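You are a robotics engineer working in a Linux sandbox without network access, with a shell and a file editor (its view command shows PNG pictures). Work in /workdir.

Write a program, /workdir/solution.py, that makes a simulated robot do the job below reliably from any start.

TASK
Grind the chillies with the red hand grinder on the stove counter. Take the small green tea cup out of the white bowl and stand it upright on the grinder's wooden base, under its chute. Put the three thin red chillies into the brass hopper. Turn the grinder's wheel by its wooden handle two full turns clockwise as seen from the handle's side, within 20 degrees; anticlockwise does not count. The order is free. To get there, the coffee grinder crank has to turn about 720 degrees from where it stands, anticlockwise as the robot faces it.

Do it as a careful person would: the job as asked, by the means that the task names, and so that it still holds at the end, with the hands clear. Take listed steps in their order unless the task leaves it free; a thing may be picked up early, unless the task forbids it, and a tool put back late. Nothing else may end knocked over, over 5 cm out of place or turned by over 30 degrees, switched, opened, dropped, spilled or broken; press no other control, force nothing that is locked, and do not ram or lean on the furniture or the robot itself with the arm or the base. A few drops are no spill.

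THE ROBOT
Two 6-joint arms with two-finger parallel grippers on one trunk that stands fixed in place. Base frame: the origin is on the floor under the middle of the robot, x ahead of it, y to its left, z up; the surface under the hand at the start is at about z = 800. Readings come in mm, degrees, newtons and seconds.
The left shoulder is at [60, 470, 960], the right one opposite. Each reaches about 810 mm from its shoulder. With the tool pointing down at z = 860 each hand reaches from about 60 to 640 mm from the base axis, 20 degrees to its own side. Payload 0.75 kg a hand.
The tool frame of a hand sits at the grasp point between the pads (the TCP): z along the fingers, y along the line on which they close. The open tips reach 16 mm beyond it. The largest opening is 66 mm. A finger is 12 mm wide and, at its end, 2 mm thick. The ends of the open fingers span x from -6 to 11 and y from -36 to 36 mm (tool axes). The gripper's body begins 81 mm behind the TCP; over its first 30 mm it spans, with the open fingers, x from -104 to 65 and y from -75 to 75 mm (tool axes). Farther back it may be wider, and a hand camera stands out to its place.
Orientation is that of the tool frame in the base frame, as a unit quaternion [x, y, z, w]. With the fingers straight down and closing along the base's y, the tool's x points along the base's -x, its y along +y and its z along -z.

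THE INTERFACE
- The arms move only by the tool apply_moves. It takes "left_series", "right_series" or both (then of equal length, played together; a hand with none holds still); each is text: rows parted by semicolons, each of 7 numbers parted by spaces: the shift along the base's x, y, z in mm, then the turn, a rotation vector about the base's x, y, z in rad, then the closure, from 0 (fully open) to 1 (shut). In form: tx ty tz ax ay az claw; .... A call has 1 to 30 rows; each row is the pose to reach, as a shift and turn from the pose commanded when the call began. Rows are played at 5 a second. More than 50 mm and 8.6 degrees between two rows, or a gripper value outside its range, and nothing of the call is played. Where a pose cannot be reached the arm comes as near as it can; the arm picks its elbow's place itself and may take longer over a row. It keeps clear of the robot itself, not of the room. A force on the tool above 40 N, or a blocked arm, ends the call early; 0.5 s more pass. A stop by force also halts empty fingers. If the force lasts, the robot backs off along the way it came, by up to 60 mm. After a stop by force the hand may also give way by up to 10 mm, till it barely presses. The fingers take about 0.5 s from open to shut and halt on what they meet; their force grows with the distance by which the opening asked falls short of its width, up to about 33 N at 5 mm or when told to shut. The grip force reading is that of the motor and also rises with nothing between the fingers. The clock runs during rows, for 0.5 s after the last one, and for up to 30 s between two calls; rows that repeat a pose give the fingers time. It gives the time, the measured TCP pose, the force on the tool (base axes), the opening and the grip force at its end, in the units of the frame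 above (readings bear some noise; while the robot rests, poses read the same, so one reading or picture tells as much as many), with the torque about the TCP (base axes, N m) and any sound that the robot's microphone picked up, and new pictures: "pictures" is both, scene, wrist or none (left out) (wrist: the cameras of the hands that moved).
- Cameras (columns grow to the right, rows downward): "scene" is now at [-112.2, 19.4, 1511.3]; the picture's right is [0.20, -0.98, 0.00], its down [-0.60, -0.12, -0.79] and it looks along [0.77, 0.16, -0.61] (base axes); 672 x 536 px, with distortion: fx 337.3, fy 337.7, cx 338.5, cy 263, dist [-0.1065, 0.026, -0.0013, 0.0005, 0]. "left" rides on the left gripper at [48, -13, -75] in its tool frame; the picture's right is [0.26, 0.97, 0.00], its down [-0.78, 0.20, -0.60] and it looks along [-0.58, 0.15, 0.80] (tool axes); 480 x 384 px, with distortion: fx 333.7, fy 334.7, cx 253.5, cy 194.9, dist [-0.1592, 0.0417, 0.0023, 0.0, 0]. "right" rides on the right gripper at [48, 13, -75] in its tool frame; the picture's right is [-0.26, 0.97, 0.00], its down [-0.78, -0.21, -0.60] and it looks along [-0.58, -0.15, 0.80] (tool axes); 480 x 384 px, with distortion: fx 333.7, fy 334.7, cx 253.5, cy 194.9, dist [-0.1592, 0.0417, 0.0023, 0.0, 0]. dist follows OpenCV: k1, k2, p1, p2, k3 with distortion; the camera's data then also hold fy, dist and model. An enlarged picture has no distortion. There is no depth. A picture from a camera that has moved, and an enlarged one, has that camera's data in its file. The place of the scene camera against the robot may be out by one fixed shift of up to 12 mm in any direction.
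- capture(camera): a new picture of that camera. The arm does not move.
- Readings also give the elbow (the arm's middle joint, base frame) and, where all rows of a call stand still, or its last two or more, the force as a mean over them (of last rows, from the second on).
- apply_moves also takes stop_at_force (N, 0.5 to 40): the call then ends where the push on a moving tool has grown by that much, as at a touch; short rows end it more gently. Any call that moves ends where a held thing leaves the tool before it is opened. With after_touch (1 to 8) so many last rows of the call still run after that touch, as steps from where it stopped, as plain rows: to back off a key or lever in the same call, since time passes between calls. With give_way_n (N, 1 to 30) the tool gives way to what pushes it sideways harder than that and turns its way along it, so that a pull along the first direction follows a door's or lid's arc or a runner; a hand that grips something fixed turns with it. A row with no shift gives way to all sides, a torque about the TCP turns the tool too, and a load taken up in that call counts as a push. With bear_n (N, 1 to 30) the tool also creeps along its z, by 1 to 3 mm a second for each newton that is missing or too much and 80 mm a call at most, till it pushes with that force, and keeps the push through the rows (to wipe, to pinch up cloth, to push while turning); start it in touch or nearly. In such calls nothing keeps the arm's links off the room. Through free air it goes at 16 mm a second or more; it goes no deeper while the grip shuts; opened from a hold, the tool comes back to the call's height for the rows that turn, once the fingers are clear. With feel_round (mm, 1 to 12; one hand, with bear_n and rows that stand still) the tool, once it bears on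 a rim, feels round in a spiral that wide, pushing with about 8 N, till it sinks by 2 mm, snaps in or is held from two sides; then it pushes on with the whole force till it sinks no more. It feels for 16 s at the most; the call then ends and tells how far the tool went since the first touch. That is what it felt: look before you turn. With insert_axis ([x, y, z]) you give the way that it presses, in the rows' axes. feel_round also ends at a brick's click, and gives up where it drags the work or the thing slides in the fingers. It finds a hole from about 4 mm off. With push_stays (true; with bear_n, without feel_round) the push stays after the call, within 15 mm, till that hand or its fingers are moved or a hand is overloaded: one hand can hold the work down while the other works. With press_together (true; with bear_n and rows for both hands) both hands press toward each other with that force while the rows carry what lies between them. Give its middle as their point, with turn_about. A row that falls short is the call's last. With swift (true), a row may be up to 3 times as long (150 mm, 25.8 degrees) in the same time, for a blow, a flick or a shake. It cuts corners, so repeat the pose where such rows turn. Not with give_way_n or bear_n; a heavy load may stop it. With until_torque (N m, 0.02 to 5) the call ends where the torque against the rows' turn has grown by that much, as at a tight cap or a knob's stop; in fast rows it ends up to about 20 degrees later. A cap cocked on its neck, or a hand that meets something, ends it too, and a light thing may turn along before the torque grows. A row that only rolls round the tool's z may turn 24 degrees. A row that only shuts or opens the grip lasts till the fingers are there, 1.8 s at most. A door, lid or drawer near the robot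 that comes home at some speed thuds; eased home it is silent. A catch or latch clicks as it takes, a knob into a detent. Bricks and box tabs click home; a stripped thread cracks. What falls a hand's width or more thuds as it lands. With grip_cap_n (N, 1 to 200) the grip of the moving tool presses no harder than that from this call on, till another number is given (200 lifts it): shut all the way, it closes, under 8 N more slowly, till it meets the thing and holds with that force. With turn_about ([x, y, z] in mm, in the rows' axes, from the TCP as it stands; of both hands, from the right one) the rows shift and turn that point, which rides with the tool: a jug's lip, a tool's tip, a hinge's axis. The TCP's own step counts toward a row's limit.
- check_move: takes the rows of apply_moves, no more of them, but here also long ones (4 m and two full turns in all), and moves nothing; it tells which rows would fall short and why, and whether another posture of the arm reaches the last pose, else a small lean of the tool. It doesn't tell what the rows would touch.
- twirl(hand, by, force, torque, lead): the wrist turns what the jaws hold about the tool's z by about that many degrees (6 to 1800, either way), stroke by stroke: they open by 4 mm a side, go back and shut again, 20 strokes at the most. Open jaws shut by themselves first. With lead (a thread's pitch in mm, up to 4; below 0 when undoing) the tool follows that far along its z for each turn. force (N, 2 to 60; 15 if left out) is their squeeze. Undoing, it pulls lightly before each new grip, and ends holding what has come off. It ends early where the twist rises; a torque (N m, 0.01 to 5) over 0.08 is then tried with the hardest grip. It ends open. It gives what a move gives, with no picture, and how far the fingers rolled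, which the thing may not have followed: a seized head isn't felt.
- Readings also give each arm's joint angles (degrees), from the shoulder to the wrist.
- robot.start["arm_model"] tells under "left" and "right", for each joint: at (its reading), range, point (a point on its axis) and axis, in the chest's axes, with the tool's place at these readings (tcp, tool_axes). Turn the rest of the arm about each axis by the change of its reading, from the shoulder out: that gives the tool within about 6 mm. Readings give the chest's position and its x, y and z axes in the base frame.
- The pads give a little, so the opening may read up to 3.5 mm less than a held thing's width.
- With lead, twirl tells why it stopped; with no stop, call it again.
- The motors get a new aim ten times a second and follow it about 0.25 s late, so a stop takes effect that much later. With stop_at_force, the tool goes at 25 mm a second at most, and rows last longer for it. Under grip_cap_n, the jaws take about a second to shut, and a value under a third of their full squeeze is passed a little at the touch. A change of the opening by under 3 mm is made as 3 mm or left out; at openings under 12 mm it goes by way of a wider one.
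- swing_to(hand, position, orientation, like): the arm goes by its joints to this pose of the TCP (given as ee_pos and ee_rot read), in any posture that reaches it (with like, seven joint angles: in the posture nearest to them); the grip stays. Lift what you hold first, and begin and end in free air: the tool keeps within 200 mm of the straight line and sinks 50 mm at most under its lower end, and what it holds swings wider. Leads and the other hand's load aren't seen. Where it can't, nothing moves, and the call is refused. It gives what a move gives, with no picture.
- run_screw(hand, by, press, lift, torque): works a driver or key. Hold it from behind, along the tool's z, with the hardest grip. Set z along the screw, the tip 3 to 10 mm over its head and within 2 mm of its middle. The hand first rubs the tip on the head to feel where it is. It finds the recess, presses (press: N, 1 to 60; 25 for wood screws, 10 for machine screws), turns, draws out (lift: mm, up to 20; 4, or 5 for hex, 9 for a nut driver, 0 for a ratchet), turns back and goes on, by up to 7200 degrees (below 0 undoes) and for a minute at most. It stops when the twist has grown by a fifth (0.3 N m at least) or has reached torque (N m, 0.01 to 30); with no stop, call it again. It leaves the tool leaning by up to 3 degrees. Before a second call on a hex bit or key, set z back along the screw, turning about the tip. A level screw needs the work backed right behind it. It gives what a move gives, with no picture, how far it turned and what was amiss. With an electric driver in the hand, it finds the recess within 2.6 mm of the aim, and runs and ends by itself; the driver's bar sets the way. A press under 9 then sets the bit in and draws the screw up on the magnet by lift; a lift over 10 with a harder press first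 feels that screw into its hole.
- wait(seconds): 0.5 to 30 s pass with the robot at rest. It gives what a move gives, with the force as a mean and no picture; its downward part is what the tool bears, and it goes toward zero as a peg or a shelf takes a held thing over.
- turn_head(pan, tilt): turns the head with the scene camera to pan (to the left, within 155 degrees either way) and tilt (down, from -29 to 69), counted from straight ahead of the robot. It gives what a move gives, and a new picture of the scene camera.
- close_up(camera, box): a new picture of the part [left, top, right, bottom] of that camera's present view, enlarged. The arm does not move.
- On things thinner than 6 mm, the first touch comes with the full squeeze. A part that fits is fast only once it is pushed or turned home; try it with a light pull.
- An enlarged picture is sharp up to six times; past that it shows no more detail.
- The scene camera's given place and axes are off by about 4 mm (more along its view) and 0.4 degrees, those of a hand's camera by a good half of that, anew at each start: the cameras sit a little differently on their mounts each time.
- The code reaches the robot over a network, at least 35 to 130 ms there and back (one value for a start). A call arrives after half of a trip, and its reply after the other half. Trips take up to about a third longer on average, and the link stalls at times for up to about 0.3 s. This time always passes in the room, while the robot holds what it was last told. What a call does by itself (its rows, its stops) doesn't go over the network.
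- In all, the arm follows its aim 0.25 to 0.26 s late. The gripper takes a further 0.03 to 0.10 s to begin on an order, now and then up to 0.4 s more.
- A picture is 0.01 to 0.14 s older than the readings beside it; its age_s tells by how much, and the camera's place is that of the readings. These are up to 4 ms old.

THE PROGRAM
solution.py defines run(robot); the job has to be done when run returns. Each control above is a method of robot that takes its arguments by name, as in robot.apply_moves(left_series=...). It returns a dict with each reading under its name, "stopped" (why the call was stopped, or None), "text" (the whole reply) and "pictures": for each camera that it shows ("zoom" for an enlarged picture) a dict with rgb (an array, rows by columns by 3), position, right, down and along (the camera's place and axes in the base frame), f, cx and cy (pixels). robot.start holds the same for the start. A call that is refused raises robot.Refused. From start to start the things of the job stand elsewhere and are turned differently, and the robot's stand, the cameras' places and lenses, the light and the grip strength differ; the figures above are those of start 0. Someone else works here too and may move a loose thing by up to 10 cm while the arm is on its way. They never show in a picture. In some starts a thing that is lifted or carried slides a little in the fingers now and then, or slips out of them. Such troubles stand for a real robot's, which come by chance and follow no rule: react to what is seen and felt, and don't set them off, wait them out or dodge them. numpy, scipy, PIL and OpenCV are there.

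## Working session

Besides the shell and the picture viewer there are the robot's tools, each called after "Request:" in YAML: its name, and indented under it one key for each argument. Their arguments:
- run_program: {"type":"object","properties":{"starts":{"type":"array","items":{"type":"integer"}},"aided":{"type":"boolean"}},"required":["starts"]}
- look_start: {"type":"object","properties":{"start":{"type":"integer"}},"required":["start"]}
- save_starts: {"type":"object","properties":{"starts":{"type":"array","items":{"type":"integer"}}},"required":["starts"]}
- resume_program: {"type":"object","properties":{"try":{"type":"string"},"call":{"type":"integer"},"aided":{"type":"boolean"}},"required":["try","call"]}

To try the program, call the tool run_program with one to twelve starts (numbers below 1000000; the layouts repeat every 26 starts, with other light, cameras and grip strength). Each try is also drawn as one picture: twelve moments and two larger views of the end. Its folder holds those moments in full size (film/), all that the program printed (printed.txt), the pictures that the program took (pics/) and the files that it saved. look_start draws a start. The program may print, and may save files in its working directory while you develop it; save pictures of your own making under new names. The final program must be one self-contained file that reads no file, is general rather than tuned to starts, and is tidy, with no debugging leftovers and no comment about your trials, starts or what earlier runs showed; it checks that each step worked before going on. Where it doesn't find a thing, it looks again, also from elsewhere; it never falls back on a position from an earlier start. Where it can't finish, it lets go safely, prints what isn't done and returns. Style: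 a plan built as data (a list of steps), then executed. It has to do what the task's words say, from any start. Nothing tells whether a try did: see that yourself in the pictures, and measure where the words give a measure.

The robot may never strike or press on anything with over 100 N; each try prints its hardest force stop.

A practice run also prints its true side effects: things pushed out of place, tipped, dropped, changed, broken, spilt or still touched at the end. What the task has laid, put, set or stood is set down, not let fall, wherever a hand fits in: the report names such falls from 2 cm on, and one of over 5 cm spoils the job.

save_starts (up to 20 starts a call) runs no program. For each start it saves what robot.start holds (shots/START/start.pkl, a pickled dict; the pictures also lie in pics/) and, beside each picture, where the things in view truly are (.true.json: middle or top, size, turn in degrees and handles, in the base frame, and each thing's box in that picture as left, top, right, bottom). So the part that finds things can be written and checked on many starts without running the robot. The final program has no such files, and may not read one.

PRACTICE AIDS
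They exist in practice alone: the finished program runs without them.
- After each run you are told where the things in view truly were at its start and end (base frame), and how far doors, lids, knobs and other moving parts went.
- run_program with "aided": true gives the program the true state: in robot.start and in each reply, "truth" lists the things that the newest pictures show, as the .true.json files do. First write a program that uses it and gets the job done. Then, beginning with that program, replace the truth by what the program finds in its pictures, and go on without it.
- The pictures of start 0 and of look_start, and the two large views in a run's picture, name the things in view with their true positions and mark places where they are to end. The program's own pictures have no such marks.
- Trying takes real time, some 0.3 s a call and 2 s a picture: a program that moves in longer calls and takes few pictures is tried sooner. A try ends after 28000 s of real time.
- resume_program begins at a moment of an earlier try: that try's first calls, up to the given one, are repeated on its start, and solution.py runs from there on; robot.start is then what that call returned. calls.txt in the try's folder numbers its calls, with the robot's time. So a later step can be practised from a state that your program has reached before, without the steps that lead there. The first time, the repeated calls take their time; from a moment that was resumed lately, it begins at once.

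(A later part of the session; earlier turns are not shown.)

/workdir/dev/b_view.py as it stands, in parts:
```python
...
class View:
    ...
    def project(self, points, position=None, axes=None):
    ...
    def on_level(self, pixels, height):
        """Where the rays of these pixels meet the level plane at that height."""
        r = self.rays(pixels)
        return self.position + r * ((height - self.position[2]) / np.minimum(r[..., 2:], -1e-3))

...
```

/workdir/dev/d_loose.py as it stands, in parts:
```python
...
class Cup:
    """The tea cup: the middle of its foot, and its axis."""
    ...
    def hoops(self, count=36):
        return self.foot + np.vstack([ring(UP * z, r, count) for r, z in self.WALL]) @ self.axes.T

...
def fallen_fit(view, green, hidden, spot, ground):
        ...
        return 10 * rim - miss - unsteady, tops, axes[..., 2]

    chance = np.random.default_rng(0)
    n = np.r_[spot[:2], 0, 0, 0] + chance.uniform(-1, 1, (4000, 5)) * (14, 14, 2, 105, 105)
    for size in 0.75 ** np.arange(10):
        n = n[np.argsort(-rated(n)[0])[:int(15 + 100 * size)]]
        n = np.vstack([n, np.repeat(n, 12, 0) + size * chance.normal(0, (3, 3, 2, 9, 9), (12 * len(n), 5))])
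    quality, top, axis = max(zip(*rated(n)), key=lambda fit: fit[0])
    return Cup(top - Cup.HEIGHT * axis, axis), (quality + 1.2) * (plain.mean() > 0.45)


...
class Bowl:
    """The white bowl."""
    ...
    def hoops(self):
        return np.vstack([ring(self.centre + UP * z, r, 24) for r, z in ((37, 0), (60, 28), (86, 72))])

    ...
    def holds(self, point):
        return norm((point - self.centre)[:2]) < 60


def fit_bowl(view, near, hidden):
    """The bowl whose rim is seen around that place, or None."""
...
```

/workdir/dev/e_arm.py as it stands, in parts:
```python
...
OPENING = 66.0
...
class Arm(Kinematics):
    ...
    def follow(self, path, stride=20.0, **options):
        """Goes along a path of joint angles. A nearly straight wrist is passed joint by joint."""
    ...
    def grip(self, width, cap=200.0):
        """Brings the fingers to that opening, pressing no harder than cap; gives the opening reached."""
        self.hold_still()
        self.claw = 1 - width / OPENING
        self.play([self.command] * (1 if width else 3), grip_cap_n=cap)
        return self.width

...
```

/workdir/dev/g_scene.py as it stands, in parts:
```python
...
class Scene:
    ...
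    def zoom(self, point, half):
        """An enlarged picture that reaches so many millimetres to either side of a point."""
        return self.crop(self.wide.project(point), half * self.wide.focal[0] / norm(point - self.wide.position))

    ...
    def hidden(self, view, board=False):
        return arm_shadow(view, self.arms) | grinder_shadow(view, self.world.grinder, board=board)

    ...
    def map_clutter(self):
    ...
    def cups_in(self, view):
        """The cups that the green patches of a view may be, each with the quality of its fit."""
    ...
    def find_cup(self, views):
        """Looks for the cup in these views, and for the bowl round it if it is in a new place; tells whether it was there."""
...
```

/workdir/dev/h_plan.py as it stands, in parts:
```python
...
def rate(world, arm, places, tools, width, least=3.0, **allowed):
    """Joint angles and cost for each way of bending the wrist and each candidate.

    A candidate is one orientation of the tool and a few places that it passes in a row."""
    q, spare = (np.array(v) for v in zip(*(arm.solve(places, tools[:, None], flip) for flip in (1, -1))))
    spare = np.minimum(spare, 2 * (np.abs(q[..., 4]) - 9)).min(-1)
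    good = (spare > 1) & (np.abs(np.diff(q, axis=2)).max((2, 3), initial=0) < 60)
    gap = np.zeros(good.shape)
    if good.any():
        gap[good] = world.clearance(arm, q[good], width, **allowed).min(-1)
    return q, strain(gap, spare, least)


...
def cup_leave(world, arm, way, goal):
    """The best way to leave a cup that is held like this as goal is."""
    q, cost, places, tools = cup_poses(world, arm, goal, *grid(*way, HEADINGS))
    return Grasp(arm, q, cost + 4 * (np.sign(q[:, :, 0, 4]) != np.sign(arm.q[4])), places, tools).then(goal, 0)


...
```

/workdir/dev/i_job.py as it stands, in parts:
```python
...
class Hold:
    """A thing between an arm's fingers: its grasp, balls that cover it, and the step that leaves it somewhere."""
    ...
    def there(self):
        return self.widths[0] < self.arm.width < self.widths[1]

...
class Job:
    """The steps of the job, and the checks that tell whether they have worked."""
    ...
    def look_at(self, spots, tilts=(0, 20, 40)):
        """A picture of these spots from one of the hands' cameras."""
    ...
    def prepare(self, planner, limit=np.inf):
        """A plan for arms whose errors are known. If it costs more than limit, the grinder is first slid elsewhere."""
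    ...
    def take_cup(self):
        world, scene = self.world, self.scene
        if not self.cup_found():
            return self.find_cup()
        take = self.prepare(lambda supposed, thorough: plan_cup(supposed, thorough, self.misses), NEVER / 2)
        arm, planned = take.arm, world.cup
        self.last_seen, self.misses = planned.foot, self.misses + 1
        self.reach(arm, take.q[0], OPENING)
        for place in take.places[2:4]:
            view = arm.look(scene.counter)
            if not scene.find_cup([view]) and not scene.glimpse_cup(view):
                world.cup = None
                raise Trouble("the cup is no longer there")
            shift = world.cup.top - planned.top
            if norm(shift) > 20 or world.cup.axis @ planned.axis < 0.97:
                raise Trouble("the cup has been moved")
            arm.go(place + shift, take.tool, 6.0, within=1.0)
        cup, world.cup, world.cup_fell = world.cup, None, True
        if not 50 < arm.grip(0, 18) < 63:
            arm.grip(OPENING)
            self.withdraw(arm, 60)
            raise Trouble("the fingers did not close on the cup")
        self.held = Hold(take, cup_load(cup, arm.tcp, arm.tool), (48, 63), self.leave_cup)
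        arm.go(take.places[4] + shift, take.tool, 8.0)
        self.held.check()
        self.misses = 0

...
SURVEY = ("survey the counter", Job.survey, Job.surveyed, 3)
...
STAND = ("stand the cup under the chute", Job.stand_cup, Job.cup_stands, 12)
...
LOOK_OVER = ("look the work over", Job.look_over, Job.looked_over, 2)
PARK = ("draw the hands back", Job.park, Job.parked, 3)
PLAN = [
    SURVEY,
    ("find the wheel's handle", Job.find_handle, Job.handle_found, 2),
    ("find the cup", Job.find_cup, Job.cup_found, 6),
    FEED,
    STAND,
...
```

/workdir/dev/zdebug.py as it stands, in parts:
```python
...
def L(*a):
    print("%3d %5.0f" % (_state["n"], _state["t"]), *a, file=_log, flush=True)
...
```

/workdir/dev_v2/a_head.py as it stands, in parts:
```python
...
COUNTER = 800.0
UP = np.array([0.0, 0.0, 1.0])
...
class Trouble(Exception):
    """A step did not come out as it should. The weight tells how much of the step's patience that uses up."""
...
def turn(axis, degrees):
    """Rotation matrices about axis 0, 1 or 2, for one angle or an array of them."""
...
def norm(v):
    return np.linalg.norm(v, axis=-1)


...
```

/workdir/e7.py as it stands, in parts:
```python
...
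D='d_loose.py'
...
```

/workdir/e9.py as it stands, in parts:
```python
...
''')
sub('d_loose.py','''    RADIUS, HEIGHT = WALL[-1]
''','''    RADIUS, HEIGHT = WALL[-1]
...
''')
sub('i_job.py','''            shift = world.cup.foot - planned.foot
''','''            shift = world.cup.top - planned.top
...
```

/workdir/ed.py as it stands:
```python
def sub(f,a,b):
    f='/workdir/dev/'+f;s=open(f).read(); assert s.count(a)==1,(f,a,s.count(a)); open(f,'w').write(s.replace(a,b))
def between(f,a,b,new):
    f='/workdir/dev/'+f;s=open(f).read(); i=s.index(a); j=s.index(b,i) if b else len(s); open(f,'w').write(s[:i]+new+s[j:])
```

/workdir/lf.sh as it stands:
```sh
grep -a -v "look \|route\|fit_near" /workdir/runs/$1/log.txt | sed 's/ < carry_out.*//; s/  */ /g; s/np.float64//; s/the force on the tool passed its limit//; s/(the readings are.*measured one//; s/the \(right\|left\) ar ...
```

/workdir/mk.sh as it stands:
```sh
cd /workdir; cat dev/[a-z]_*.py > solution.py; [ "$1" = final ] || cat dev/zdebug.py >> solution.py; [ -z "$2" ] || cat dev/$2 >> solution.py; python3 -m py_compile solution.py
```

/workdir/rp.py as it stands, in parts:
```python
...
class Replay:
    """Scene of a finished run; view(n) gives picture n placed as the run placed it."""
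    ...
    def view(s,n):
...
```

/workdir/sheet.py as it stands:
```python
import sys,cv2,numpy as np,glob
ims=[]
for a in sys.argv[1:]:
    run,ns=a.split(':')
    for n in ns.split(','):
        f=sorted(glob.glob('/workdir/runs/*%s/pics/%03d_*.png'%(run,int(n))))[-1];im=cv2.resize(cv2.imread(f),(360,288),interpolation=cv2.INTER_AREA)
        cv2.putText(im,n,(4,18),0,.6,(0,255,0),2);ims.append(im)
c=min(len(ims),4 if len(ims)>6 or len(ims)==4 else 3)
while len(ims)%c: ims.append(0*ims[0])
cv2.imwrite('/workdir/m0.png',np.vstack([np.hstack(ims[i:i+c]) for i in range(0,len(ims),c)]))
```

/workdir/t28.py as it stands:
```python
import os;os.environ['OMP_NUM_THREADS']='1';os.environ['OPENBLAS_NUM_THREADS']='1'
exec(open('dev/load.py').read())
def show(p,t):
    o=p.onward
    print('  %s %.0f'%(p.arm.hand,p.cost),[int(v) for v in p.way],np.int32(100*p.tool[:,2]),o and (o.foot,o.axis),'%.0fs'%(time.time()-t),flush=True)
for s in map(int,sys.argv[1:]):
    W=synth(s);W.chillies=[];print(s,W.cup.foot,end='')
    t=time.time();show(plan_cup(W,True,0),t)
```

Request:
run_program:
  starts: [1,4,7]

```text
start 1: the program ran to its end; ended at 194 s after 107 calls; force stops 0; side effects: none; picture: runs/016_start1/film.png
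truly, at the start (base frame, mm): tea cup middle [635.0, -86.0, 837.0], turned -90.0 degrees; coffee grinder chute top [432.0, 66.0, 818.0], turned 36.0 degrees; chilli middle [502.0, -129.0, 805.0], turned 94.0 degrees; coffee grinder middle [402.0, 109.0, 936.0], turned 36.0 degrees; chilli middle [513.0, 365.0, 805.0], turned -75.0 degrees; chilli middle [469.0, -277.0, 805.0], turned 136.0 degrees; coffee grinder crank middle [440.0, 157.0, 962.0], turned to 0.1 degrees (shut 0.0, open 360.0); hob right zone button middle [600.0, 490.0, 860.0], slid to -0.0 (shut 0.0, open 2.0); annatto oil bottle middle [660.0, -485.0, 918.0], turned -90.0 degrees; hob plus button middle [600.0, 620.0, 860.0], slid to -0.0 (shut 0.0, open 2.0)
truly, at the end (base frame, mm): tea cup middle [433.0, 63.0, 841.0], turned -153.0 degrees; coffee grinder chute top [432.0, 66.0, 818.0], turned 36.0 degrees; chilli middle [502.0, -129.0, 805.0], turned 94.0 degrees; coffee grinder middle [402.0, 109.0, 936.0], turned 36.0 degrees; chilli middle [513.0, 365.0, 805.0], turned -75.0 degrees; chilli middle [469.0, -277.0, 805.0], turned 136.0 degrees; coffee grinder crank middle [440.0, 157.0, 962.0], turned to 0.1 degrees (shut 0.0, open 360.0); hob right zone button middle [600.0, 490.0, 860.0], slid to -0.0 (shut 0.0, open 2.0); annatto oil bottle middle [660.0, -485.0, 918.0], turned -90.0 degrees
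truly, parts that move: coffee grinder crank turns from 0 (shut) to 360 (open) degrees: 0.1 at the start, 0.1 to 0.1 on the way, 0.1 at the end; hob right zone button slides from 0 (shut) to 2 (open) mm: -0 at the start, -0 to -0 on the way, -0 at the end; hob plus button slides from 0 (shut) to 2 (open) mm: -0 at the start, -0 to -0 on the way, -0 at the end; hob power button slides from 0 (shut) to 2 (open) mm: -0 at the start, -0 to -0 on the way, -0 at the end
While trying to stand the cup under the chute: the right arm does not reach that far.
While trying to stand the cup under the chute: the right arm does not reach that far.
While trying to stand the cup under the chute: the right arm does not reach that far.
Not done: put the chillies into the hopper.
Done: stand the cup under the chute.
Not done: turn the wheel twice.
Done: put the grinder back.
Done: draw the hands back.

start 4: the program ran to its end; ended at 157 s after 88 calls; force stops 2, the hardest at 40 N; side effects: none; picture: runs/016_start4/film.png
truly, at the start (base frame, mm): tea cup middle [685.0, -136.0, 837.0], turned -90.0 degrees; coffee grinder chute top [468.0, 30.0, 818.0], turned -90.0 degrees; chilli middle [581.0, -315.0, 805.0], turned 109.0 degrees; coffee grinder middle [520.0, 30.0, 936.0], turned -90.0 degrees; chilli middle [557.0, 251.0, 805.0], turned 51.0 degrees; chilli middle [539.0, -199.0, 805.0], turned 66.0 degrees; coffee grinder crank middle [537.0, -29.0, 962.0], turned to 0.1 degrees (shut 0.0, open 360.0)
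truly, at the end (base frame, mm): tea cup middle [468.0, 29.0, 841.0], turned -101.0 degrees; coffee grinder chute top [468.0, 30.0, 818.0], turned -90.0 degrees; chilli middle [581.0, -315.0, 805.0], turned 109.0 degrees; coffee grinder middle [520.0, 30.0, 936.0], turned -90.0 degrees; chilli middle [557.0, 251.0, 805.0], turned 51.0 degrees; chilli middle [539.0, -199.0, 805.0], turned 66.0 degrees; coffee grinder crank middle [537.0, -29.0, 962.0], turned to 0.1 degrees (shut 0.0, open 360.0)
truly, parts that move: coffee grinder crank turns from 0 (shut) to 360 (open) degrees: 0.1 at the start, 0.1 to 0.1 on the way, 0.1 at the end
While trying to stand the cup under the chute: the right arm was stopped: stopped in row 3 (right hand): the force on the tool passed its limit at 40 N (the readings are from after the stop); the commanded pose is now the measured one.
While trying to stand the cup under the chute: the right arm was stopped: stopped in row 4 (right hand): the force on the tool passed its limit at 40 N (the readings are from after the stop); the commanded pose is now the measured one.
While trying to stand the cup under the chute: the right arm does not reach that far.
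While trying to stand the cup under the chute: the cup has been moved.
Not done: put the chillies into the hopper.
Done: stand the cup under the chute.
Not done: turn the wheel twice.
Done: put the grinder back.
Done: draw the hands back.

start 7: the program ran to its end; ended at 386 s after 176 calls; force stops 0; side effects: none; picture: runs/016_start7/film.png
truly, at the start (base frame, mm): tea cup middle [635.0, -186.0, 837.0], turned -90.0 degrees; coffee grinder chute top [400.0, -26.0, 818.0], turned -149.0 degrees; chilli middle [493.0, -314.0, 805.0], turned 155.0 degrees; coffee grinder middle [427.0, -70.0, 936.0], turned -149.0 degrees; chilli middle [441.0, 103.0, 805.0], turned -145.0 degrees; chilli middle [511.0, -254.0, 805.0], turned -170.0 degrees; coffee grinder crank middle [384.0, -116.0, 962.0], turned to 0.1 degrees (shut 0.0, open 360.0); hob plus button middle [600.0, 520.0, 860.0], slid to -0.0 (shut 0.0, open 2.0); hob right zone button middle [600.0, 390.0, 860.0], slid to -0.0 (shut 0.0, open 2.0); hob power button middle [600.0, 590.0, 860.0], slid to -0.0 (shut 0.0, open 2.0)
truly, at the end (base frame, mm): tea cup middle [401.0, -25.0, 841.0], turned -69.0 degrees; coffee grinder chute top [399.0, -26.0, 818.0], turned -149.0 degrees; chilli middle [493.0, -314.0, 805.0], turned 155.0 degrees; coffee grinder middle [426.0, -70.0, 936.0], turned -149.0 degrees; chilli middle [441.0, 103.0, 805.0], turned -145.0 degrees; chilli middle [511.0, -254.0, 805.0], turned -170.0 degrees; coffee grinder crank middle [384.0, -115.0, 963.0], turned to -1.6 degrees (shut 0.0, open 360.0); hob plus button middle [600.0, 520.0, 860.0], slid to -0.0 (shut 0.0, open 2.0); hob right zone button middle [600.0, 390.0, 860.0], slid to -0.0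 (shut 0.0, open 2.0); hob power button middle [600.0, 590.0, 860.0], slid to -0.0 (shut 0.0, open 2.0)
truly, parts that move: coffee grinder crank turns from 0 (shut) to 360 (open) degrees: 0.1 at the start, -1.8 to 0.6 on the way, -1.6 at the end; hob plus button slides from 0 (shut) to 2 (open) mm: -0 at the start, -0 to -0 on the way, -0 at the end; hob right zone button slides from 0 (shut) to 2 (open) mm: -0 at the start, -0 to -0 on the way, -0 at the end; hob power button slides from 0 (shut) to 2 (open) mm: -0 at the start, -0 to -0 on the way, -0 at the end; hob minus button slides from 0 (shut) to 2 (open) mm: -0 at the start, -0 to -0 on the way, -0 at the end
While trying to stand the cup under the chute: the right arm does not reach that far.
While trying to stand the cup under the chute: the right arm does not reach that far.
While trying to stand the cup under the chute: the right arm does not reach that far.
While trying to stand the cup under the chute: the cup is no longer there.
While trying to stand the cup under the chute: the cup has been moved.
While trying to stand the cup under the chute: the cup has been moved.
Not done: put the chillies into the hopper.
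Done: stand the cup under the chute.
Not done: turn the wheel twice.
Done: put the grinder back.
Done: draw the hands back.
```

```bash
cd /workdir; for s in 1 4 7; do echo == $s; sh lf.sh 016_start$s 1 200 170 | grep -v " bed \|FORCE\|settle\|find_chillies"; done
```

```text
== 1
 10 1 find_cup True [619.8 -80. 814. ] (11s)
 10 1 survey [391.7 113.7 800. ] 35.6 angle None lift 1.6 jars [[670, 212, 1027], [753, -535, 1045], [657, -483, 1045]] bowl [616.3 -79.5 800. ] (24s)
 21 37 read_wheel True -3.1778062731027603 (60s)
 31 79 prepare right 18.4 way [37, 0, 35] z [ 45 39 -79] at [618 -81 856] onward (array([627., -61., 841.]), array([-0.5, -0.8, 0.3])) (90s)
 34 93 find_cup True [620.3 -79.4 814. ] 
 39 100 find_cup True [622.9 -79. 814. ] 
 45 108 grip ('right', (0, 18), 58.1) 
 51 120 TROUBLE the right arm does not reach that far < line < go < leave_cup < _leave < stand_cup
 56 125 TROUBLE the right arm does not reach that far < line < go < leave_cup < _leave < stand_cup
 61 130 TROUBLE the right arm does not reach that far < line < go < leave_cup < _leave < stand_cup
 69 145 find_cup True [ 389.8 -185.6 800. ] 
 78 151 find_cup True [ 390.4 -185.8 800. ] 
 78 151 prepare right 1.9 way [46, 0, 35] z [-49 51 -69] at [ 392 -188 841] onward None (4s)
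 81 162 find_cup True [ 390.8 -186. 800. ] 
 83 165 find_cup True [ 391.8 -186. 800. ] 
 86 170 grip ('right', (0, 18), 54.5) 
 99 187 find_cup True [420. 68.1 818. ] 
107 194 find_cup True [420.9 68. 818. ] 
107 194 END
== 4
 10 1 find_cup True [ 673.8 -122. 814. ] (11s)
 10 1 survey [510.2 43. 800. ] -89.7 angle -1.390099674463272 lift -6.6 jars [[723, 173, 1027], [818, -587, 1045], [712, -528, 1045]] bowl [ 670.6 -121. 800. ] (26s)
 18 41 prepare right 24.0 way [40, 0, 43] z [ 53 34 -76] at [ 671 -123 863] onward (array([ 692., -121., 841.]), array([-1. , 0. , 0.3])) (74s)
 21 56 find_cup True [ 681.5 -117.8 814. ] 
 27 64 find_cup True [ 681.7 -118.7 814. ] 
 29 67 grip ('right', (0, 18), 55.4) (4s)
 31 71 TROUBLE stopped in row 3 (right hand):  at 40 N  < play < follow < move < leave_cup < _leave < stand_cup
 33 73 TROUBLE stopped in row 4 (right hand):  at 40 N  < play < follow < move < leave_cup < _leave < stand_cup
 39 82 TROUBLE the right arm does not reach that far < line < go < leave_cup < _leave < stand_cup
 47 96 find_cup True [ 390.2 -115.5 800. ] 
 56 101 find_cup True [ 390.3 -116. 800. ] 
 56 101 prepare right 2.2 way [55, 0, 35] z [-63 52 -57] at [ 393 -118 841] onward None 
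 60 112 find_cup True [484.8 -96.4 800. ] 
 60 112 TROUBLE the cup has been moved < take_cup < stand_cup
 60 112 prepare right 2.5 way [49, 0, 35] z [ 9 74 -65] at [ 484 -100 841] onward None 
 63 119 find_cup True [484.9 -96.9 800. ] 
 68 125 find_cup True [485. -94.9 800. ] 
 70 129 grip ('right', (0, 18), 55.8) 
 80 149 find_cup True [456.4 41.2 818. ] 
 88 156 find_cup True [456.4 41.1 818. ] 
 88 156 END
== 7
 9 1 find_cup False None 
 9 1 survey [440.5 -70. 800. ] -149.4 angle -0.7092965841293335 lift -3.8 jars [[700, 107, 1027], [783, -662, 1045], [680, -596, 1045]] bowl None (14s)
 16 1 find_cup False None 
 26 32 find_cup False None 
 29 44 find_cup False None 
 32 55 find_cup False None 
 35 60 find_cup True [ 646.6 -186.8 814. ] (5s)
 35 60 prepare right 17.1 way [31, 180, 35] z [ 25 44 -85] at [ 643 -191 853] onward (array([ 666.2, -196.5, 841. ]), array([-0.8, 0.5, 0.3])) (18s)
 39 92 find_cup True [ 645.6 -186.3 814. ] 
 45 100 find_cup True [ 647.5 -184.9 814. ] 
 48 104 grip ('right', (0, 18), 54.8) 
 57 118 TROUBLE the right arm does not reach that far < line < go < leave_cup < _leave < stand_cup
 65 126 TROUBLE the right arm does not reach that far < line < go < leave_cup < _leave < stand_cup
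 73 134 TROUBLE the right arm does not reach that far < line < go < leave_cup < _leave < stand_cup
 81 150 find_cup True [ 348.5 -191.9 800. ] 
 90 155 find_cup True [ 348.7 -192.2 800. ] 
 97 178 prepare left 2.8 way [61, 0, 35] z [ 72 -49 -48] at [ 344 -189 840] onward None (57s)
100 189 find_cup False [ 348.7 -192.2 800. ] 
100 189 TROUBLE the cup is no longer there < take_cup < stand_cup
110 199 find_cup True [ 354.2 -269.4 814. ] 
110 199 prepare right 9.3 way [20, 180, 35] z [-32 11 -93] at [ 358 -271 854] onward (array([350.5, 80. , 800. ]), array([0., 0., 1.])) (42s)
114 234 find_cup True [ 374.6 -269.7 814. ] 
114 234 TROUBLE the cup has been moved < take_cup < stand_cup
114 234 prepare right 25.0 way [52, 180, 35] z [ 74 -24 -61] at [ 367 -267 851] onward None (4s)
118 247 find_cup True [ 355.4 -277.4 814. ] 
118 247 TROUBLE the cup has been moved < take_cup < stand_cup
118 247 prepare right 10.3 way [20, 180, 35] z [ 20 27 -93] at [ 352 -281 854] onward (array([350.5, 80. , 800. ]), array([0., 0., 1.])) (46s)
122 288 find_cup True [ 371.5 -277.8 814. ] 
124 292 find_cup True [ 361.8 -275. 814. ] 
130 300 grip ('right', (0, 18), 57.8) 
141 330 find_cup True [354.3 82.8 800. ] 
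141 330 prepare left 1.9 way [46, 0, 35] z [-57 -43 -69] at [356 84 841] onward None (6s)
146 350 find_cup True [354.7 82.5 800. ] 
152 358 find_cup False [354.7 82.5 800. ] 
158 366 grip ('left', (0, 18), 57.4) 
168 379 find_cup True [415. -24.6 818. ] 
176 385 find_cup True [414.3 -24.8 818. ] 
176 385 END
```

```bash
cd /workdir; grep -a -A12 "^ 45 " runs/016_start1/log.txt | cut -c1-250 | head -30; ls runs/016_start7/pics | sed -n 50,75p | grep png | tr '\n' ' '; cat pn.py; grep -n "" runs/016_start7/calls.txt | sed -n 100,112p | cut -c1-150
```

```text
 45   108 FORCE right [25.1, 15.0, -0.8]
 45   108 grip ('right', (0, 18), 58.1) 
 46   110 route 1 
 48   116 fit_near 0.64 [391.6 113.8 800. ] 35.6 
 49   116 look right sightings 5 err [-17.6   5.9  -3.1   0.4  -0.3   0.4  -0.8  -2.4   1.7] nudge [-0.4 -0.2 -0.2] 
 51   120 settle at [605.5 -94.4 927.1] off [-1.  -0.5 -0.3] f [ 0.4  1.4 -9.3] 
 51   120 TROUBLE the right arm does not reach that far < line < go < leave_cup < _leave < stand_cup < carry_out
 51   120 route 1 
 53   122 fit_near 0.64 [391.6 113.8 800. ] 35.6 
 54   122 look right sightings 6 err [-17.7   6.   -3.4   0.4  -0.3   0.4  -0.8  -2.3   1.7] nudge [-0.7 -0.4 -0.4] 
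 56   125 settle at [605.5 -94.4 927.1] off [-0.6 -1.2  0.4] f [ 6.2  5.7 -6.5] 
 56   125 TROUBLE the right arm does not reach that far < line < go < leave_cup < _leave < stand_cup < carry_out
 56   125 route 1 
 58   126 fit_near 0.63 [391.6 113.8 800. ] 35.7 
038_right.png 041_right.png 042_zoom.png 046_zoom.png 047_right.png 054_right.png 062_zoom.png 063_right.png 071_zoom.png 072_right.png 080_zoom.png 081_right.png 090_zoom.png # pn.py run n1,n2 -> pic numbers of the hand looks logged at those call numbers
import sys,glob,re,os
def pn(run,ns):
    L=[int(l.split()[0]) for l in open('/workdir/runs/%s/log.txt'%run,errors='ignore') if ' look ' in l]
    P=[int(os.path.basename(f)[:3]) for f in sorted(glob.glob('/workdir/runs/%s/pics/*.png'%run)) if re.search('left|right',f[-10:])][2:]
    return [P[max(i for i,l in enumerate(L) if l<=int(n))] for n in ns]
if __name__=='__main__':
    os.system('python3 sheet.py '+' '.join('%s:%s'%(a.split(':')[0],','.join(map(str,pn(a.split(':')[0],a.split(':')[1].split(','))))) for a in sys.argv[1:]))
100:100 189.5 s capture
101:101 196.9 s apply_moves
102:102 198.9 s apply_moves
103:103 199.0 s close_up
104:104 199.3 s close_up
105:105 199.4 s close_up
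106:106 199.4 s close_up
107:107 199.5 s close_up
108:108 199.6 s close_up
109:109 199.7 s close_up
110:110 200.5 s close_up
111:111 234.1 s apply_moves
112:112 234.2 s close_up
```

```bash
cd /workdir; cat > t31.py <<'EOF'
exec(open('rp.py').read())
R=Replay('016_start1');W=R.W
for d in R.D['views']: print(d[0],d[1],d[2])
d=[d for d in R.D['views'] if d[0]==49][0];arm=R.arms[0];arm.q,arm.width,arm.errors,arm.nudge=d[2:6]
for h in (240,):
    ax = (turn(2, h) @ turn(1, 72))[:, 2]
    bed = Cup(W.bowl.centre + [0, 0, 48] - 22.5 * ax, ax);print(bed.foot)
    l=cup_leave(W,arm,[37,0,35],bed);print(l.cost,l.places,l.q)
EOF
python3 t31.py; python3 - <<'EOF'
import glob,os
print([os.path.basename(f) for f in sorted(glob.glob('/workdir/runs/016_start7/pics/*.png'))][38:70])
EOF
```

```text
14 left [  7.8  17.7  93.   19.   96.2 -36.7]
16 left [-0.4 32.1 93.3 86.2 86.7 40.1]
18 left [ 11.6  17.8  86.9  36.5  53.1 122.2]
21 left [  41.9    2.9   77.9  -25.    54.1 -160.4]
26 right [ 55.9  35.7  67.8  -2.1 106.8 -19. ]
28 right [  41.7   30.6   63.8  -18.3   69.1 -150. ]
31 right [33.4 29.3 70.  51.5 71.3 78.3]
34 right [ 31.1  39.2  65.2   9.1  41.9 -15.7]
39 right [ 31.6  50.3  53.5   8.7  41.8 -14.7]
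49 right [ 39.5  42.8  65.7 -45.   23.9 155.2]
54 right [ 39.5  42.1  66.  -44.4  23.7 154.8]
59 right [ 39.5  42.4  65.8 -44.9  23.6 155.2]
64 right [ 54.8   6.8 130.2 -60.8  31.1  95.3]
69 right [ 53.2   3.5 126.4 -50.8  34.1  82.5]
81 right [  14.8   38.    76.4   39.9   93.3 -128.6]
83 right [  18.8   38.8   83.    41.7   85.5 -130.6]
90 right [ 38.1  44.1  67.2  50.9  57.5 -88.4]
99 right [ 38.6  43.1  63.8  48.9  60.1 -84.4]
[627. -61. 841.]
11.167160138126551 [[ 546.6 -118.1  895.1]
 [ 570.2 -108.6  879.1]
 [ 588.2 -101.3  866.8]
 [ 605.5  -94.4  855.1]
 [ 605.5  -94.4  927.1]
 [ 606.6  -60.4  939.1]] [[  38.7   31.8   94.8 -102.    17.2 -145.9]
 [  37.8   37.3   88.1  -98.5   16.2 -150.1]
 [  37.2   41.7   82.4  -93.7   15.5 -155.4]
 [  36.6   46.    76.5  -87.    15.  -162.6]
 [  36.6   38.9   74.5  -52.7   18.2  162.1]
 [  39.5   42.5   65.4  -44.5   23.8  154.5]]
['097_right.png', '099_zoom.png', '100_zoom.png', '101_zoom.png', '102_zoom.png', '103_zoom.png', '104_zoom.png', '105_zoom.png', '106_zoom.png', '110_left.png', '113_left.png', '115_left.png', '118_zoom.png', '119_left.png', '122_zoom.png', '123_zoom.png', '125_zoom.png', '126_zoom.png', '127_zoom.png', '128_zoom.png', '129_zoom.png', '130_zoom.png', '133_zoom.png', '134_right.png', '135_zoom.png', '138_zoom.png', '139_right.png', '140_zoom.png', '144_zoom.png', '145_right.png', '147_right.png', '160_zoom.png']
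```

```bash
cd /workdir; sed -i 's/    gap = np.zeros(good.shape)/    gap = np.full(good.shape, -np.inf)/' dev/h_plan.py; python3 sheet.py 016_start7:119,125,126,127,128,130,133,134,135,139,140,145; (python3 t28.py 0 1 2 3 4 5 6 7 8 9 10 11 12 > o1.txt &  python3 t28.py 13 14 15 16 17 18 19 21 22 23 24 25 > o2.txt; wait); cat o1.txt o2.txt
```

```text
0 [635. -86. 814.]  right 14 [46, 0, 35] [ 62  35 -69] None 2s
1 [635. -86. 814.]  right 10 [37, 0, 35] [ 52  30 -79] None 3s
2 [635. -86. 814.]  right 20 [49, 0, 35] [ 48  57 -65] None 2s
3 [635. -86. 814.]  right 10 [37, 0, 39] [ 52  30 -79] None 3s
4 [ 685. -136.  814.]  right 13 [46, 0, 35] [ 62  35 -69] None 2s
5 [ 635. -186.  814.]  right 10 [37, 0, 39] [ 52  30 -79] None 3s
6 [ 685. -136.  814.]  right 12 [40, 0, 35] [ 55  32 -76] None 2s
7 [ 635. -186.  814.]  right 8 [28, 0, 35] [ 40  23 -88] (array([367., 110., 800.]), array([0., 0., 1.])) 34s
8 [ 635. -136.  814.]  right 10 [37, 0, 39] [ 52  30 -79] None 2s
9 [ 735. -186.  814.]  right 33 [49, 0, 35] [ 70  25 -65] (array([455., 121., 800.]), array([0., 0., 1.])) 10s
10 [ 685. -136.  814.]  right 13 [46, 0, 35] [ 62  35 -69] None 1s
11 [ 635. -186.  814.]  right 11 [37, 0, 35] [ 52  30 -79] None 2s
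12 [ 685. -236.  814.]  right 10 [37, 0, 35] [ 56  20 -79] None 2s
13 [ 685. -136.  814.]  right 12 [40, 0, 35] [ 55  32 -76] None 3s
14 [ 685. -136.  814.]  right 12 [40, 0, 35] [ 55  32 -76] None 3s
15 [635. -86. 814.]  right 10 [37, 0, 39] [ 52  30 -79] None 3s
16 [ 635. -286.  814.]  right 10 [37, 0, 35] [ 56  20 -79] None 4s
17 [ 635. -136.  814.]  right 10 [37, 0, 39] [ 52  30 -79] None 3s
18 [635. -86. 814.]  right 11 [37, 0, 35] [ 38  46 -79] None 3s
19 [635. -86. 814.]  right 11 [40, 0, 39] [ 55  32 -76] None 2s
21 [685. -86. 814.]  right 18 [49, 0, 35] [ 65  37 -65] None 2s
22 [685. -86. 814.]  right 22 [49, 0, 35] [ 65  37 -65] None 2s
23 [ 585. -136.  814.]  right 10 [37, 0, 39] [ 52  30 -79] None 4s
24 [ 685. -236.  814.]  right 11 [31, 0, 35] [ 48  17 -85] (array([424., 108., 800.]), array([0., 0., 1.])) 25s
25 [ 735. -136.  814.]  right 21 [55, 0, 43] [ 70  40 -57] None 2s
```

View /workdir/m0.png

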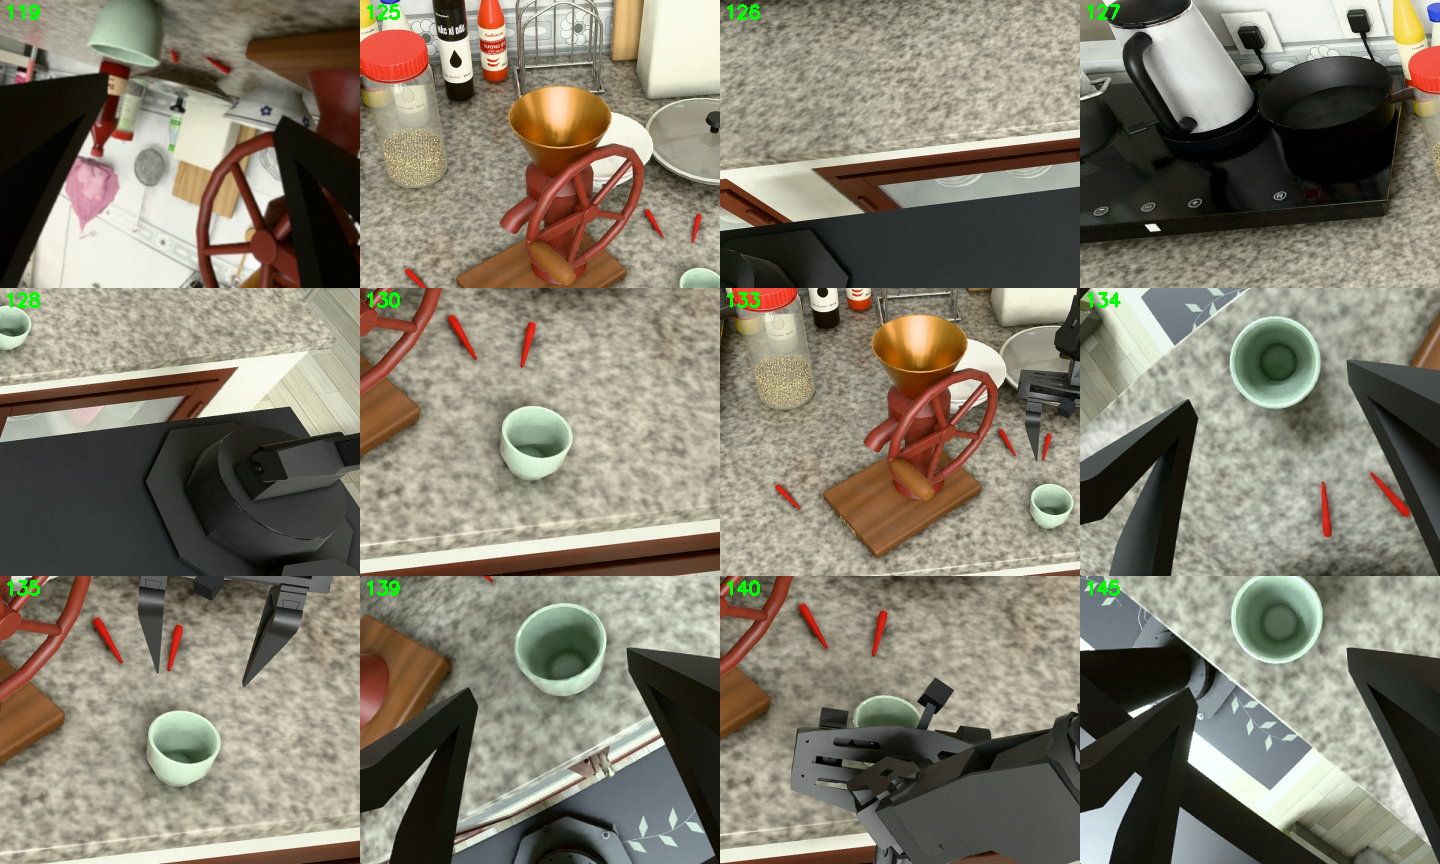

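```bash
cd /workdir; cat > t32.py <<'EOF'
exec(open('rp.py').read())
R=Replay('016_start7',bowl=(646,-187));W=R.W;S=R.S
_fe=fit_edges
def fit_edges(*a,**k):
    r=_fe(*a,**k);print('   edges',r);return r
for n in (125,128,130,134,135):
    v=R.view(n)
    for q,cup,_ in S.cups_in(v):
        near = v.on_level(v.project(cup.top), COUNTER + Bowl.FLOOR + Cup.HEIGHT)
        b=fit_bowl(v,near,S.hidden(v));print(n,q,cup.foot,b and b.centre)
EOF
python3 t32.py
```

```text
   edges (array([ 362.2, -274.5]), np.float64(0.55))
125 6.074863044391395 [ 364.9 -275.2  800. ] None
   edges (array([ 344.2, -262.3]), np.float64(0.48))
128 6.211574610732253 [ 365.6 -274.3  800. ] [ 344.2 -262.3  800. ]
   edges (array([ 353.3, -264.1]), np.float64(0.21666666666666667))
130 11.750308112903227 [ 364.6 -274.8  800. ] None
   edges (array([ 369.5, -275.8]), np.float64(0.39285714285714285))
134 14.547579193999589 [ 365.1 -274.2  800. ] None
   edges (array([ 356., -271.]), np.float64(0.25))
135 11.59499151882813 [ 364.8 -274.9  800. ] None
```

```bash
cd /workdir; cat > e10.py <<'EOF'
from ed import *
between('g_scene.py','    def find_cup(','    def glimpse_cup','''    def find_cup(self, views):
        """Looks for the cup in these views; tells whether it was there."""
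        world = self.world
        found = [fit for view in views for fit in self.cups_in(view)]
        if not found:
            return False
        _, cup, view = max(found, key=lambda fit: fit[0])
        elsewhere = world.cup is None or norm(cup.foot - world.cup.foot) > 20
        if elsewhere and (world.bowl is None or norm(cup.foot - world.bowl.centre) < 135):
            self.find_bowl(cup, view)
            cup = max(self.cups_in(view), key=lambda fit: fit[0], default=(0, cup))[1]
        world.cup = cup
        return True

    def find_bowl(self, cup, view):
        """Looks for the bowl round a cup that a view shows."""
        world = self.world
        near = view.on_level(view.project(cup.top), COUNTER + Bowl.FLOOR + Cup.HEIGHT)
        near = near if cup.upright else world.bowl.centre + Bowl.HEIGHT * UP
        fits = (fit_bowl(v, near, self.hidden(v)) for v in (self.zoom(near, 150), view))
        first, world.bowl = world.bowl is None, next(filter(None, fits), world.bowl or Bowl(near))
        if first:
            self.map_clutter()

''')
EOF
python3 e10.py; sh mk.sh dev x_tip.txt
```

```text
(no output)
```

Request:
run_program:
  starts: [1,4,7]

```text
start 1: the program ran to its end; ended at 35 s after 21 calls; force stops 0; side effects: none; picture: runs/017_start1/film.png
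truly, at the start (base frame, mm): tea cup middle [635.0, -86.0, 837.0], turned -90.0 degrees; coffee grinder chute top [432.0, 66.0, 818.0], turned 36.0 degrees; chilli middle [502.0, -129.0, 805.0], turned 94.0 degrees; coffee grinder middle [402.0, 109.0, 936.0], turned 36.0 degrees; chilli middle [513.0, 365.0, 805.0], turned -75.0 degrees; chilli middle [469.0, -277.0, 805.0], turned 136.0 degrees; coffee grinder crank middle [440.0, 157.0, 962.0], turned to 0.1 degrees (shut 0.0, open 360.0); hob right zone button middle [600.0, 490.0, 860.0], slid to -0.0 (shut 0.0, open 2.0); annatto oil bottle middle [660.0, -485.0, 918.0], turned -90.0 degrees; hob plus button middle [600.0, 620.0, 860.0], slid to -0.0 (shut 0.0, open 2.0)
truly, at the end (base frame, mm): tea cup middle [635.0, -86.0, 837.0], turned -90.0 degrees; coffee grinder chute top [432.0, 66.0, 818.0], turned 36.0 degrees; chilli middle [502.0, -129.0, 805.0], turned 94.0 degrees; coffee grinder middle [402.0, 109.0, 936.0], turned 36.0 degrees; chilli middle [513.0, 365.0, 805.0], turned -75.0 degrees; chilli middle [469.0, -277.0, 805.0], turned 136.0 degrees; coffee grinder crank middle [440.0, 157.0, 962.0], turned to 0.1 degrees (shut 0.0, open 360.0); stock powder jar lid middle [690.0, 208.0, 1015.0], turned -90.0 degrees; stock powder jar middle [690.0, 208.0, 912.0], turned -90.0 degrees; cooking wine bottle middle [830.0, 215.0, 923.0], turned -90.0 degrees; annatto oil bottle middle [660.0, -485.0, 918.0], turned -90.0 degrees
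truly, parts that move: coffee grinder crank turns from 0 (shut) to 360 (open) degrees: 0.1 at the start, 0.1 to 0.1 on the way, 0.1 at the end; hob right zone button slides from 0 (shut) to 2 (open) mm: -0 at the start, -0 to -0 on the way, -0 at the end; hob plus button slides from 0 (shut) to 2 (open) mm: -0 at the start, -0 to -0 on the way, -0 at the end; hob power button slides from 0 (shut) to 2 (open) mm: -0 at the start, -0 to -0 on the way, -0 at the end
CRASH ZeroDivisionError: integer modulo by zero

start 4: the program ran to its end; ended at 6 s after 10 calls; force stops 0; side effects: none; picture: runs/017_start4/film.png
truly, at the start (base frame, mm): tea cup middle [685.0, -136.0, 837.0], turned -90.0 degrees; coffee grinder chute top [468.0, 30.0, 818.0], turned -90.0 degrees; chilli middle [581.0, -315.0, 805.0], turned 109.0 degrees; coffee grinder middle [520.0, 30.0, 936.0], turned -90.0 degrees; chilli middle [557.0, 251.0, 805.0], turned 51.0 degrees; chilli middle [539.0, -199.0, 805.0], turned 66.0 degrees; coffee grinder crank middle [537.0, -29.0, 962.0], turned to 0.1 degrees (shut 0.0, open 360.0)
truly, at the end (base frame, mm): tea cup middle [685.0, -136.0, 837.0], turned -90.0 degrees; coffee grinder chute top [468.0, 30.0, 818.0], turned -90.0 degrees; chilli middle [581.0, -315.0, 805.0], turned 109.0 degrees; coffee grinder middle [520.0, 30.0, 936.0], turned -90.0 degrees; chilli middle [557.0, 251.0, 805.0], turned 51.0 degrees; chilli middle [539.0, -199.0, 805.0], turned 66.0 degrees; coffee grinder crank middle [537.0, -29.0, 962.0], turned to 0.1 degrees (shut 0.0, open 360.0)
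truly, parts that move: coffee grinder crank turns from 0 (shut) to 360 (open) degrees: 0.1 at the start, 0.1 to 0.1 on the way, 0.1 at the end
CRASH ZeroDivisionError: integer modulo by zero

start 7: the program ran to its end; ended at 175 s after 79 calls; force stops 0; side effects: bar teacup tipped; picture: runs/017_start7/film.png
truly, at the start (base frame, mm): tea cup middle [635.0, -186.0, 837.0], turned -90.0 degrees; coffee grinder chute top [400.0, -26.0, 818.0], turned -149.0 degrees; chilli middle [493.0, -314.0, 805.0], turned 155.0 degrees; coffee grinder middle [427.0, -70.0, 936.0], turned -149.0 degrees; chilli middle [441.0, 103.0, 805.0], turned -145.0 degrees; chilli middle [511.0, -254.0, 805.0], turned -170.0 degrees; coffee grinder crank middle [384.0, -116.0, 962.0], turned to 0.1 degrees (shut 0.0, open 360.0); hob plus button middle [600.0, 520.0, 860.0], slid to -0.0 (shut 0.0, open 2.0); hob right zone button middle [600.0, 390.0, 860.0], slid to -0.0 (shut 0.0, open 2.0); hob power button middle [600.0, 590.0, 860.0], slid to -0.0 (shut 0.0, open 2.0)
truly, at the end (base frame, mm): tea cup middle [638.0, -185.0, 839.0], turned 106.0 degrees; coffee grinder chute top [400.0, -26.0, 818.0], turned -149.0 degrees; chilli middle [493.0, -314.0, 805.0], turned 155.0 degrees; coffee grinder middle [427.0, -70.0, 936.0], turned -149.0 degrees; chilli middle [441.0, 103.0, 805.0], turned -145.0 degrees; chilli middle [511.0, -254.0, 805.0], turned -170.0 degrees; coffee grinder crank middle [384.0, -116.0, 962.0], turned to 0.1 degrees (shut 0.0, open 360.0); hob plus button middle [600.0, 520.0, 860.0], slid to -0.0 (shut 0.0, open 2.0); hob right zone button middle [600.0, 390.0, 860.0], slid to -0.0 (shut 0.0, open 2.0); hob power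 button middle [600.0, 590.0, 860.0], slid to -0.0 (shut 0.0, open 2.0)
truly, parts that move: coffee grinder crank turns from 0 (shut) to 360 (open) degrees: 0.1 at the start, 0.1 to 0.1 on the way, 0.1 at the end; hob plus button slides from 0 (shut) to 2 (open) mm: -0 at the start, -0 to -0 on the way, -0 at the end; hob right zone button slides from 0 (shut) to 2 (open) mm: -0 at the start, -0 to -0 on the way, -0 at the end; hob power button slides from 0 (shut) to 2 (open) mm: -0 at the start, -0 to -0 on the way, -0 at the end
While trying to stand the cup under the chute: no hand gets there.
While trying to stand the cup under the chute: no hand gets there.
While trying to stand the cup under the chute: no hand gets there.
While trying to stand the cup under the chute: no hand gets there.
While trying to stand the cup under the chute: no hand gets there.
While trying to stand the cup under the chute: no hand gets there.
While trying to stand the cup under the chute: no hand gets there.
While trying to stand the cup under the chute: no hand gets there.
Not done: put the chillies into the hopper.
Not done: stand the cup under the chute.
Not done: turn the wheel twice.
Done: put the grinder back.
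Done: draw the hands back.
```

```bash
cd /workdir; sh lf.sh 017_start7 1 200 190 | grep -v "FORCE\|settle\|find_chillies"; ls runs/017_start7/pics | grep png | tr '\n' ' '
```

```text
 9 1 find_cup False None 
 9 1 survey [440.5 -70. 800. ] -149.4 angle -0.7092965841293335 lift -3.8 jars [[700, 107, 1027], [783, -662, 1045], [680, -596, 1045]] bowl None (11s)
 16 1 find_cup False None 
 26 30 find_cup False None 
 29 42 find_cup False None 
 32 52 find_cup False None 
 35 57 find_cup True [ 646.5 -186.9 814. ] 
 35 57 bed 0 1000002.6830352611
 35 57 bed 30 1000002.3534389453
 35 57 bed 60 1000002.3300169787
 35 57 bed 90 1000002.1865506867
 35 57 bed 120 1000001.9091345019
 35 57 bed 150 1000001.6832928682
 35 57 bed 180 18.754516222080735
 35 57 bed 210 11.598708236500446
 35 57 bed 240 12.055684229253092
 35 57 bed 270 1000002.4276223344
 35 57 bed 300 1000002.7424635787
 35 57 bed 330 1000002.793503801
 35 57 prepare right 12.1 way [31, 180, 35] z [ 33 39 -85] at [ 642 -191 853] onward (array([ 658.3, -167.2, 841. ]), array([-0.5, -0.8, 0.3])) (16s)
 39 87 find_cup True [ 647. -185.8 814. ] 
 44 94 find_cup True [ 647.9 -185.1 814. ] 
 48 99 grip ('right', (0, 18), 57.4) 
 60 127 find_cup True [ 664.3 -169.9 832.5] [-58 -75 30] 
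 68 132 find_cup False None 
 71 138 find_cup True [ 650.1 -176.2 867.7] [-23 -41 -87] (7s)
 71 138 TROUBLE no hand gets there < prepare < take_cup < stand_cup
 71 138 TROUBLE no hand gets there < prepare < take_cup < stand_cup
 71 138 TROUBLE no hand gets there < prepare < take_cup < stand_cup
 71 138 TROUBLE no hand gets there < prepare < take_cup < stand_cup
 79 174 TROUBLE no hand gets there < prepare < take_cup < stand_cup
 79 174 TROUBLE no hand gets there < prepare < take_cup < stand_cup
 79 174 TROUBLE no hand gets there < prepare < take_cup < stand_cup
 79 174 TROUBLE no hand gets there < prepare < take_cup < stand_cup
 79 174 END
000_left.png 000_right.png 000_scene.png 001_scene.png 002_scene.png 003_zoom.png 004_zoom.png 005_zoom.png 006_zoom.png 007_zoom.png 008_zoom.png 009_zoom.png 010_zoom.png 011_zoom.png 013_zoom.png 014_zoom.png 015_zoom.png 016_zoom.png 017_zoom.png 021_right.png 023_right.png 027_right.png 030_right.png 034_right.png 038_right.png 041_right.png 042_zoom.png 046_zoom.png 047_right.png 053_right.png 064_zoom.png 065_right.png 074_right.png 077_zoom.png 078_zoom.png 079_zoom.png 080_zoom.png 081_zoom.png 082_zoom.png 083_zoom.png 085_right.png 086_zoom.png 090_zoom.png 091_zoom.png 092_zoom.png 093_zoom.png 094_zoom.png 095_zoom.png 096_zoom.png 
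```

```bash
cd /workdir; python3 sheet.py 017_start7:53,65,74,79,85,86,92,93
```

```text
(no output)
```

View /workdir/m0.png

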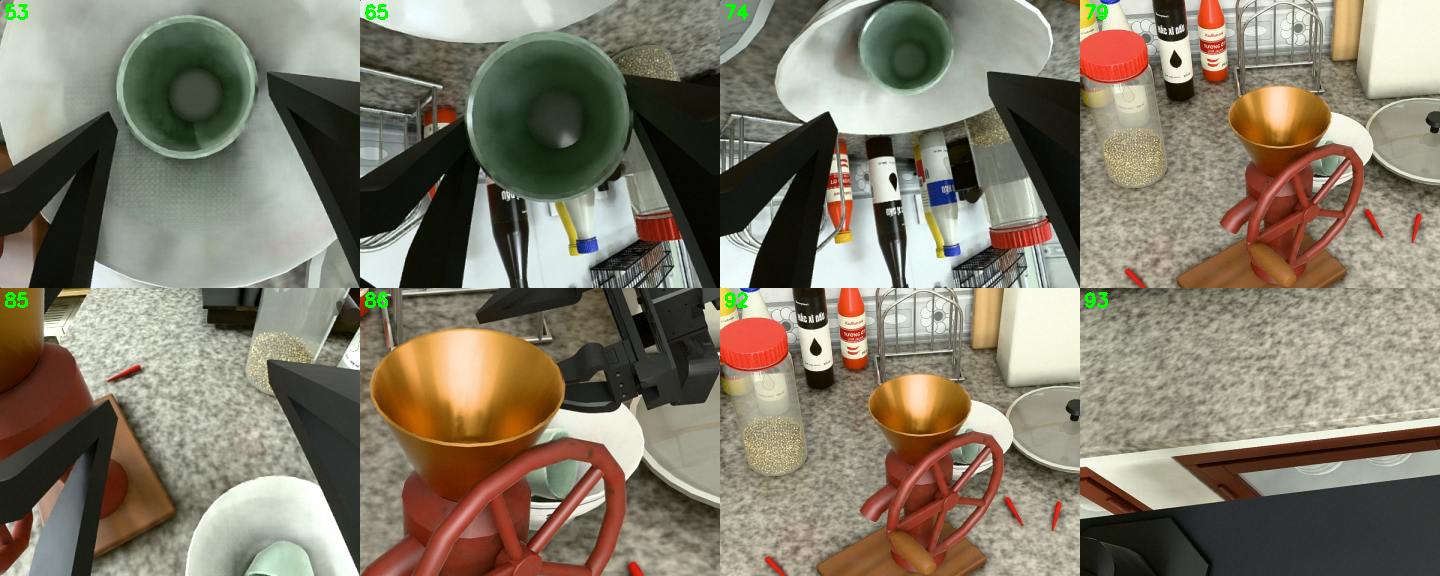

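```bash
cd /workdir; cat > e11.py <<'EOF'
from ed import *
sub('d_loose.py','(plain.mean() > 0.45)','(plain.mean() > 0.6)')
sub('i_job.py','''            return self.find_cup()
        take = self.prepare(''','''            return self.find_cup()
        if not world.cup.upright and not scene.find_cup([self.look_at(world.cup.hoops(4))]):
            self.last_seen, world.cup = world.cup.middle, None
            raise Trouble("the fallen cup is not seen well enough")
        take = self.prepare(''')
EOF
python3 e11.py; cat > dev/x_tip.txt <<'EOF'

_tips = {"left": 2}
_lc = Job.leave_cup
def _leave(s):
    arm = s.held.arm
    if _tips["left"] and s.world.bowl.holds(arm.tcp):
        _tips["left"] -= 1
        q = arm.q.copy(); q[5] -= 110 * np.sign(q[5] + 1e-3) * (1 if _tips["left"] or abs(q[5]) > 60 else -1)
        arm.follow([q], 12.0); arm.grip(OPENING); L("DROPPED")
        raise Trouble("dropped on purpose", 0)
    _lc(s)
Job.leave_cup = _leave
Hold.there = property(lambda s: s.widths[0] < s.arm.width < s.widths[1])
PLAN[:] = [SURVEY, PLAN[2], STAND, LOOK_OVER, STAND, PARK]
EOF
sh mk.sh dev x_tip.txt
```

```text
(no output)
```

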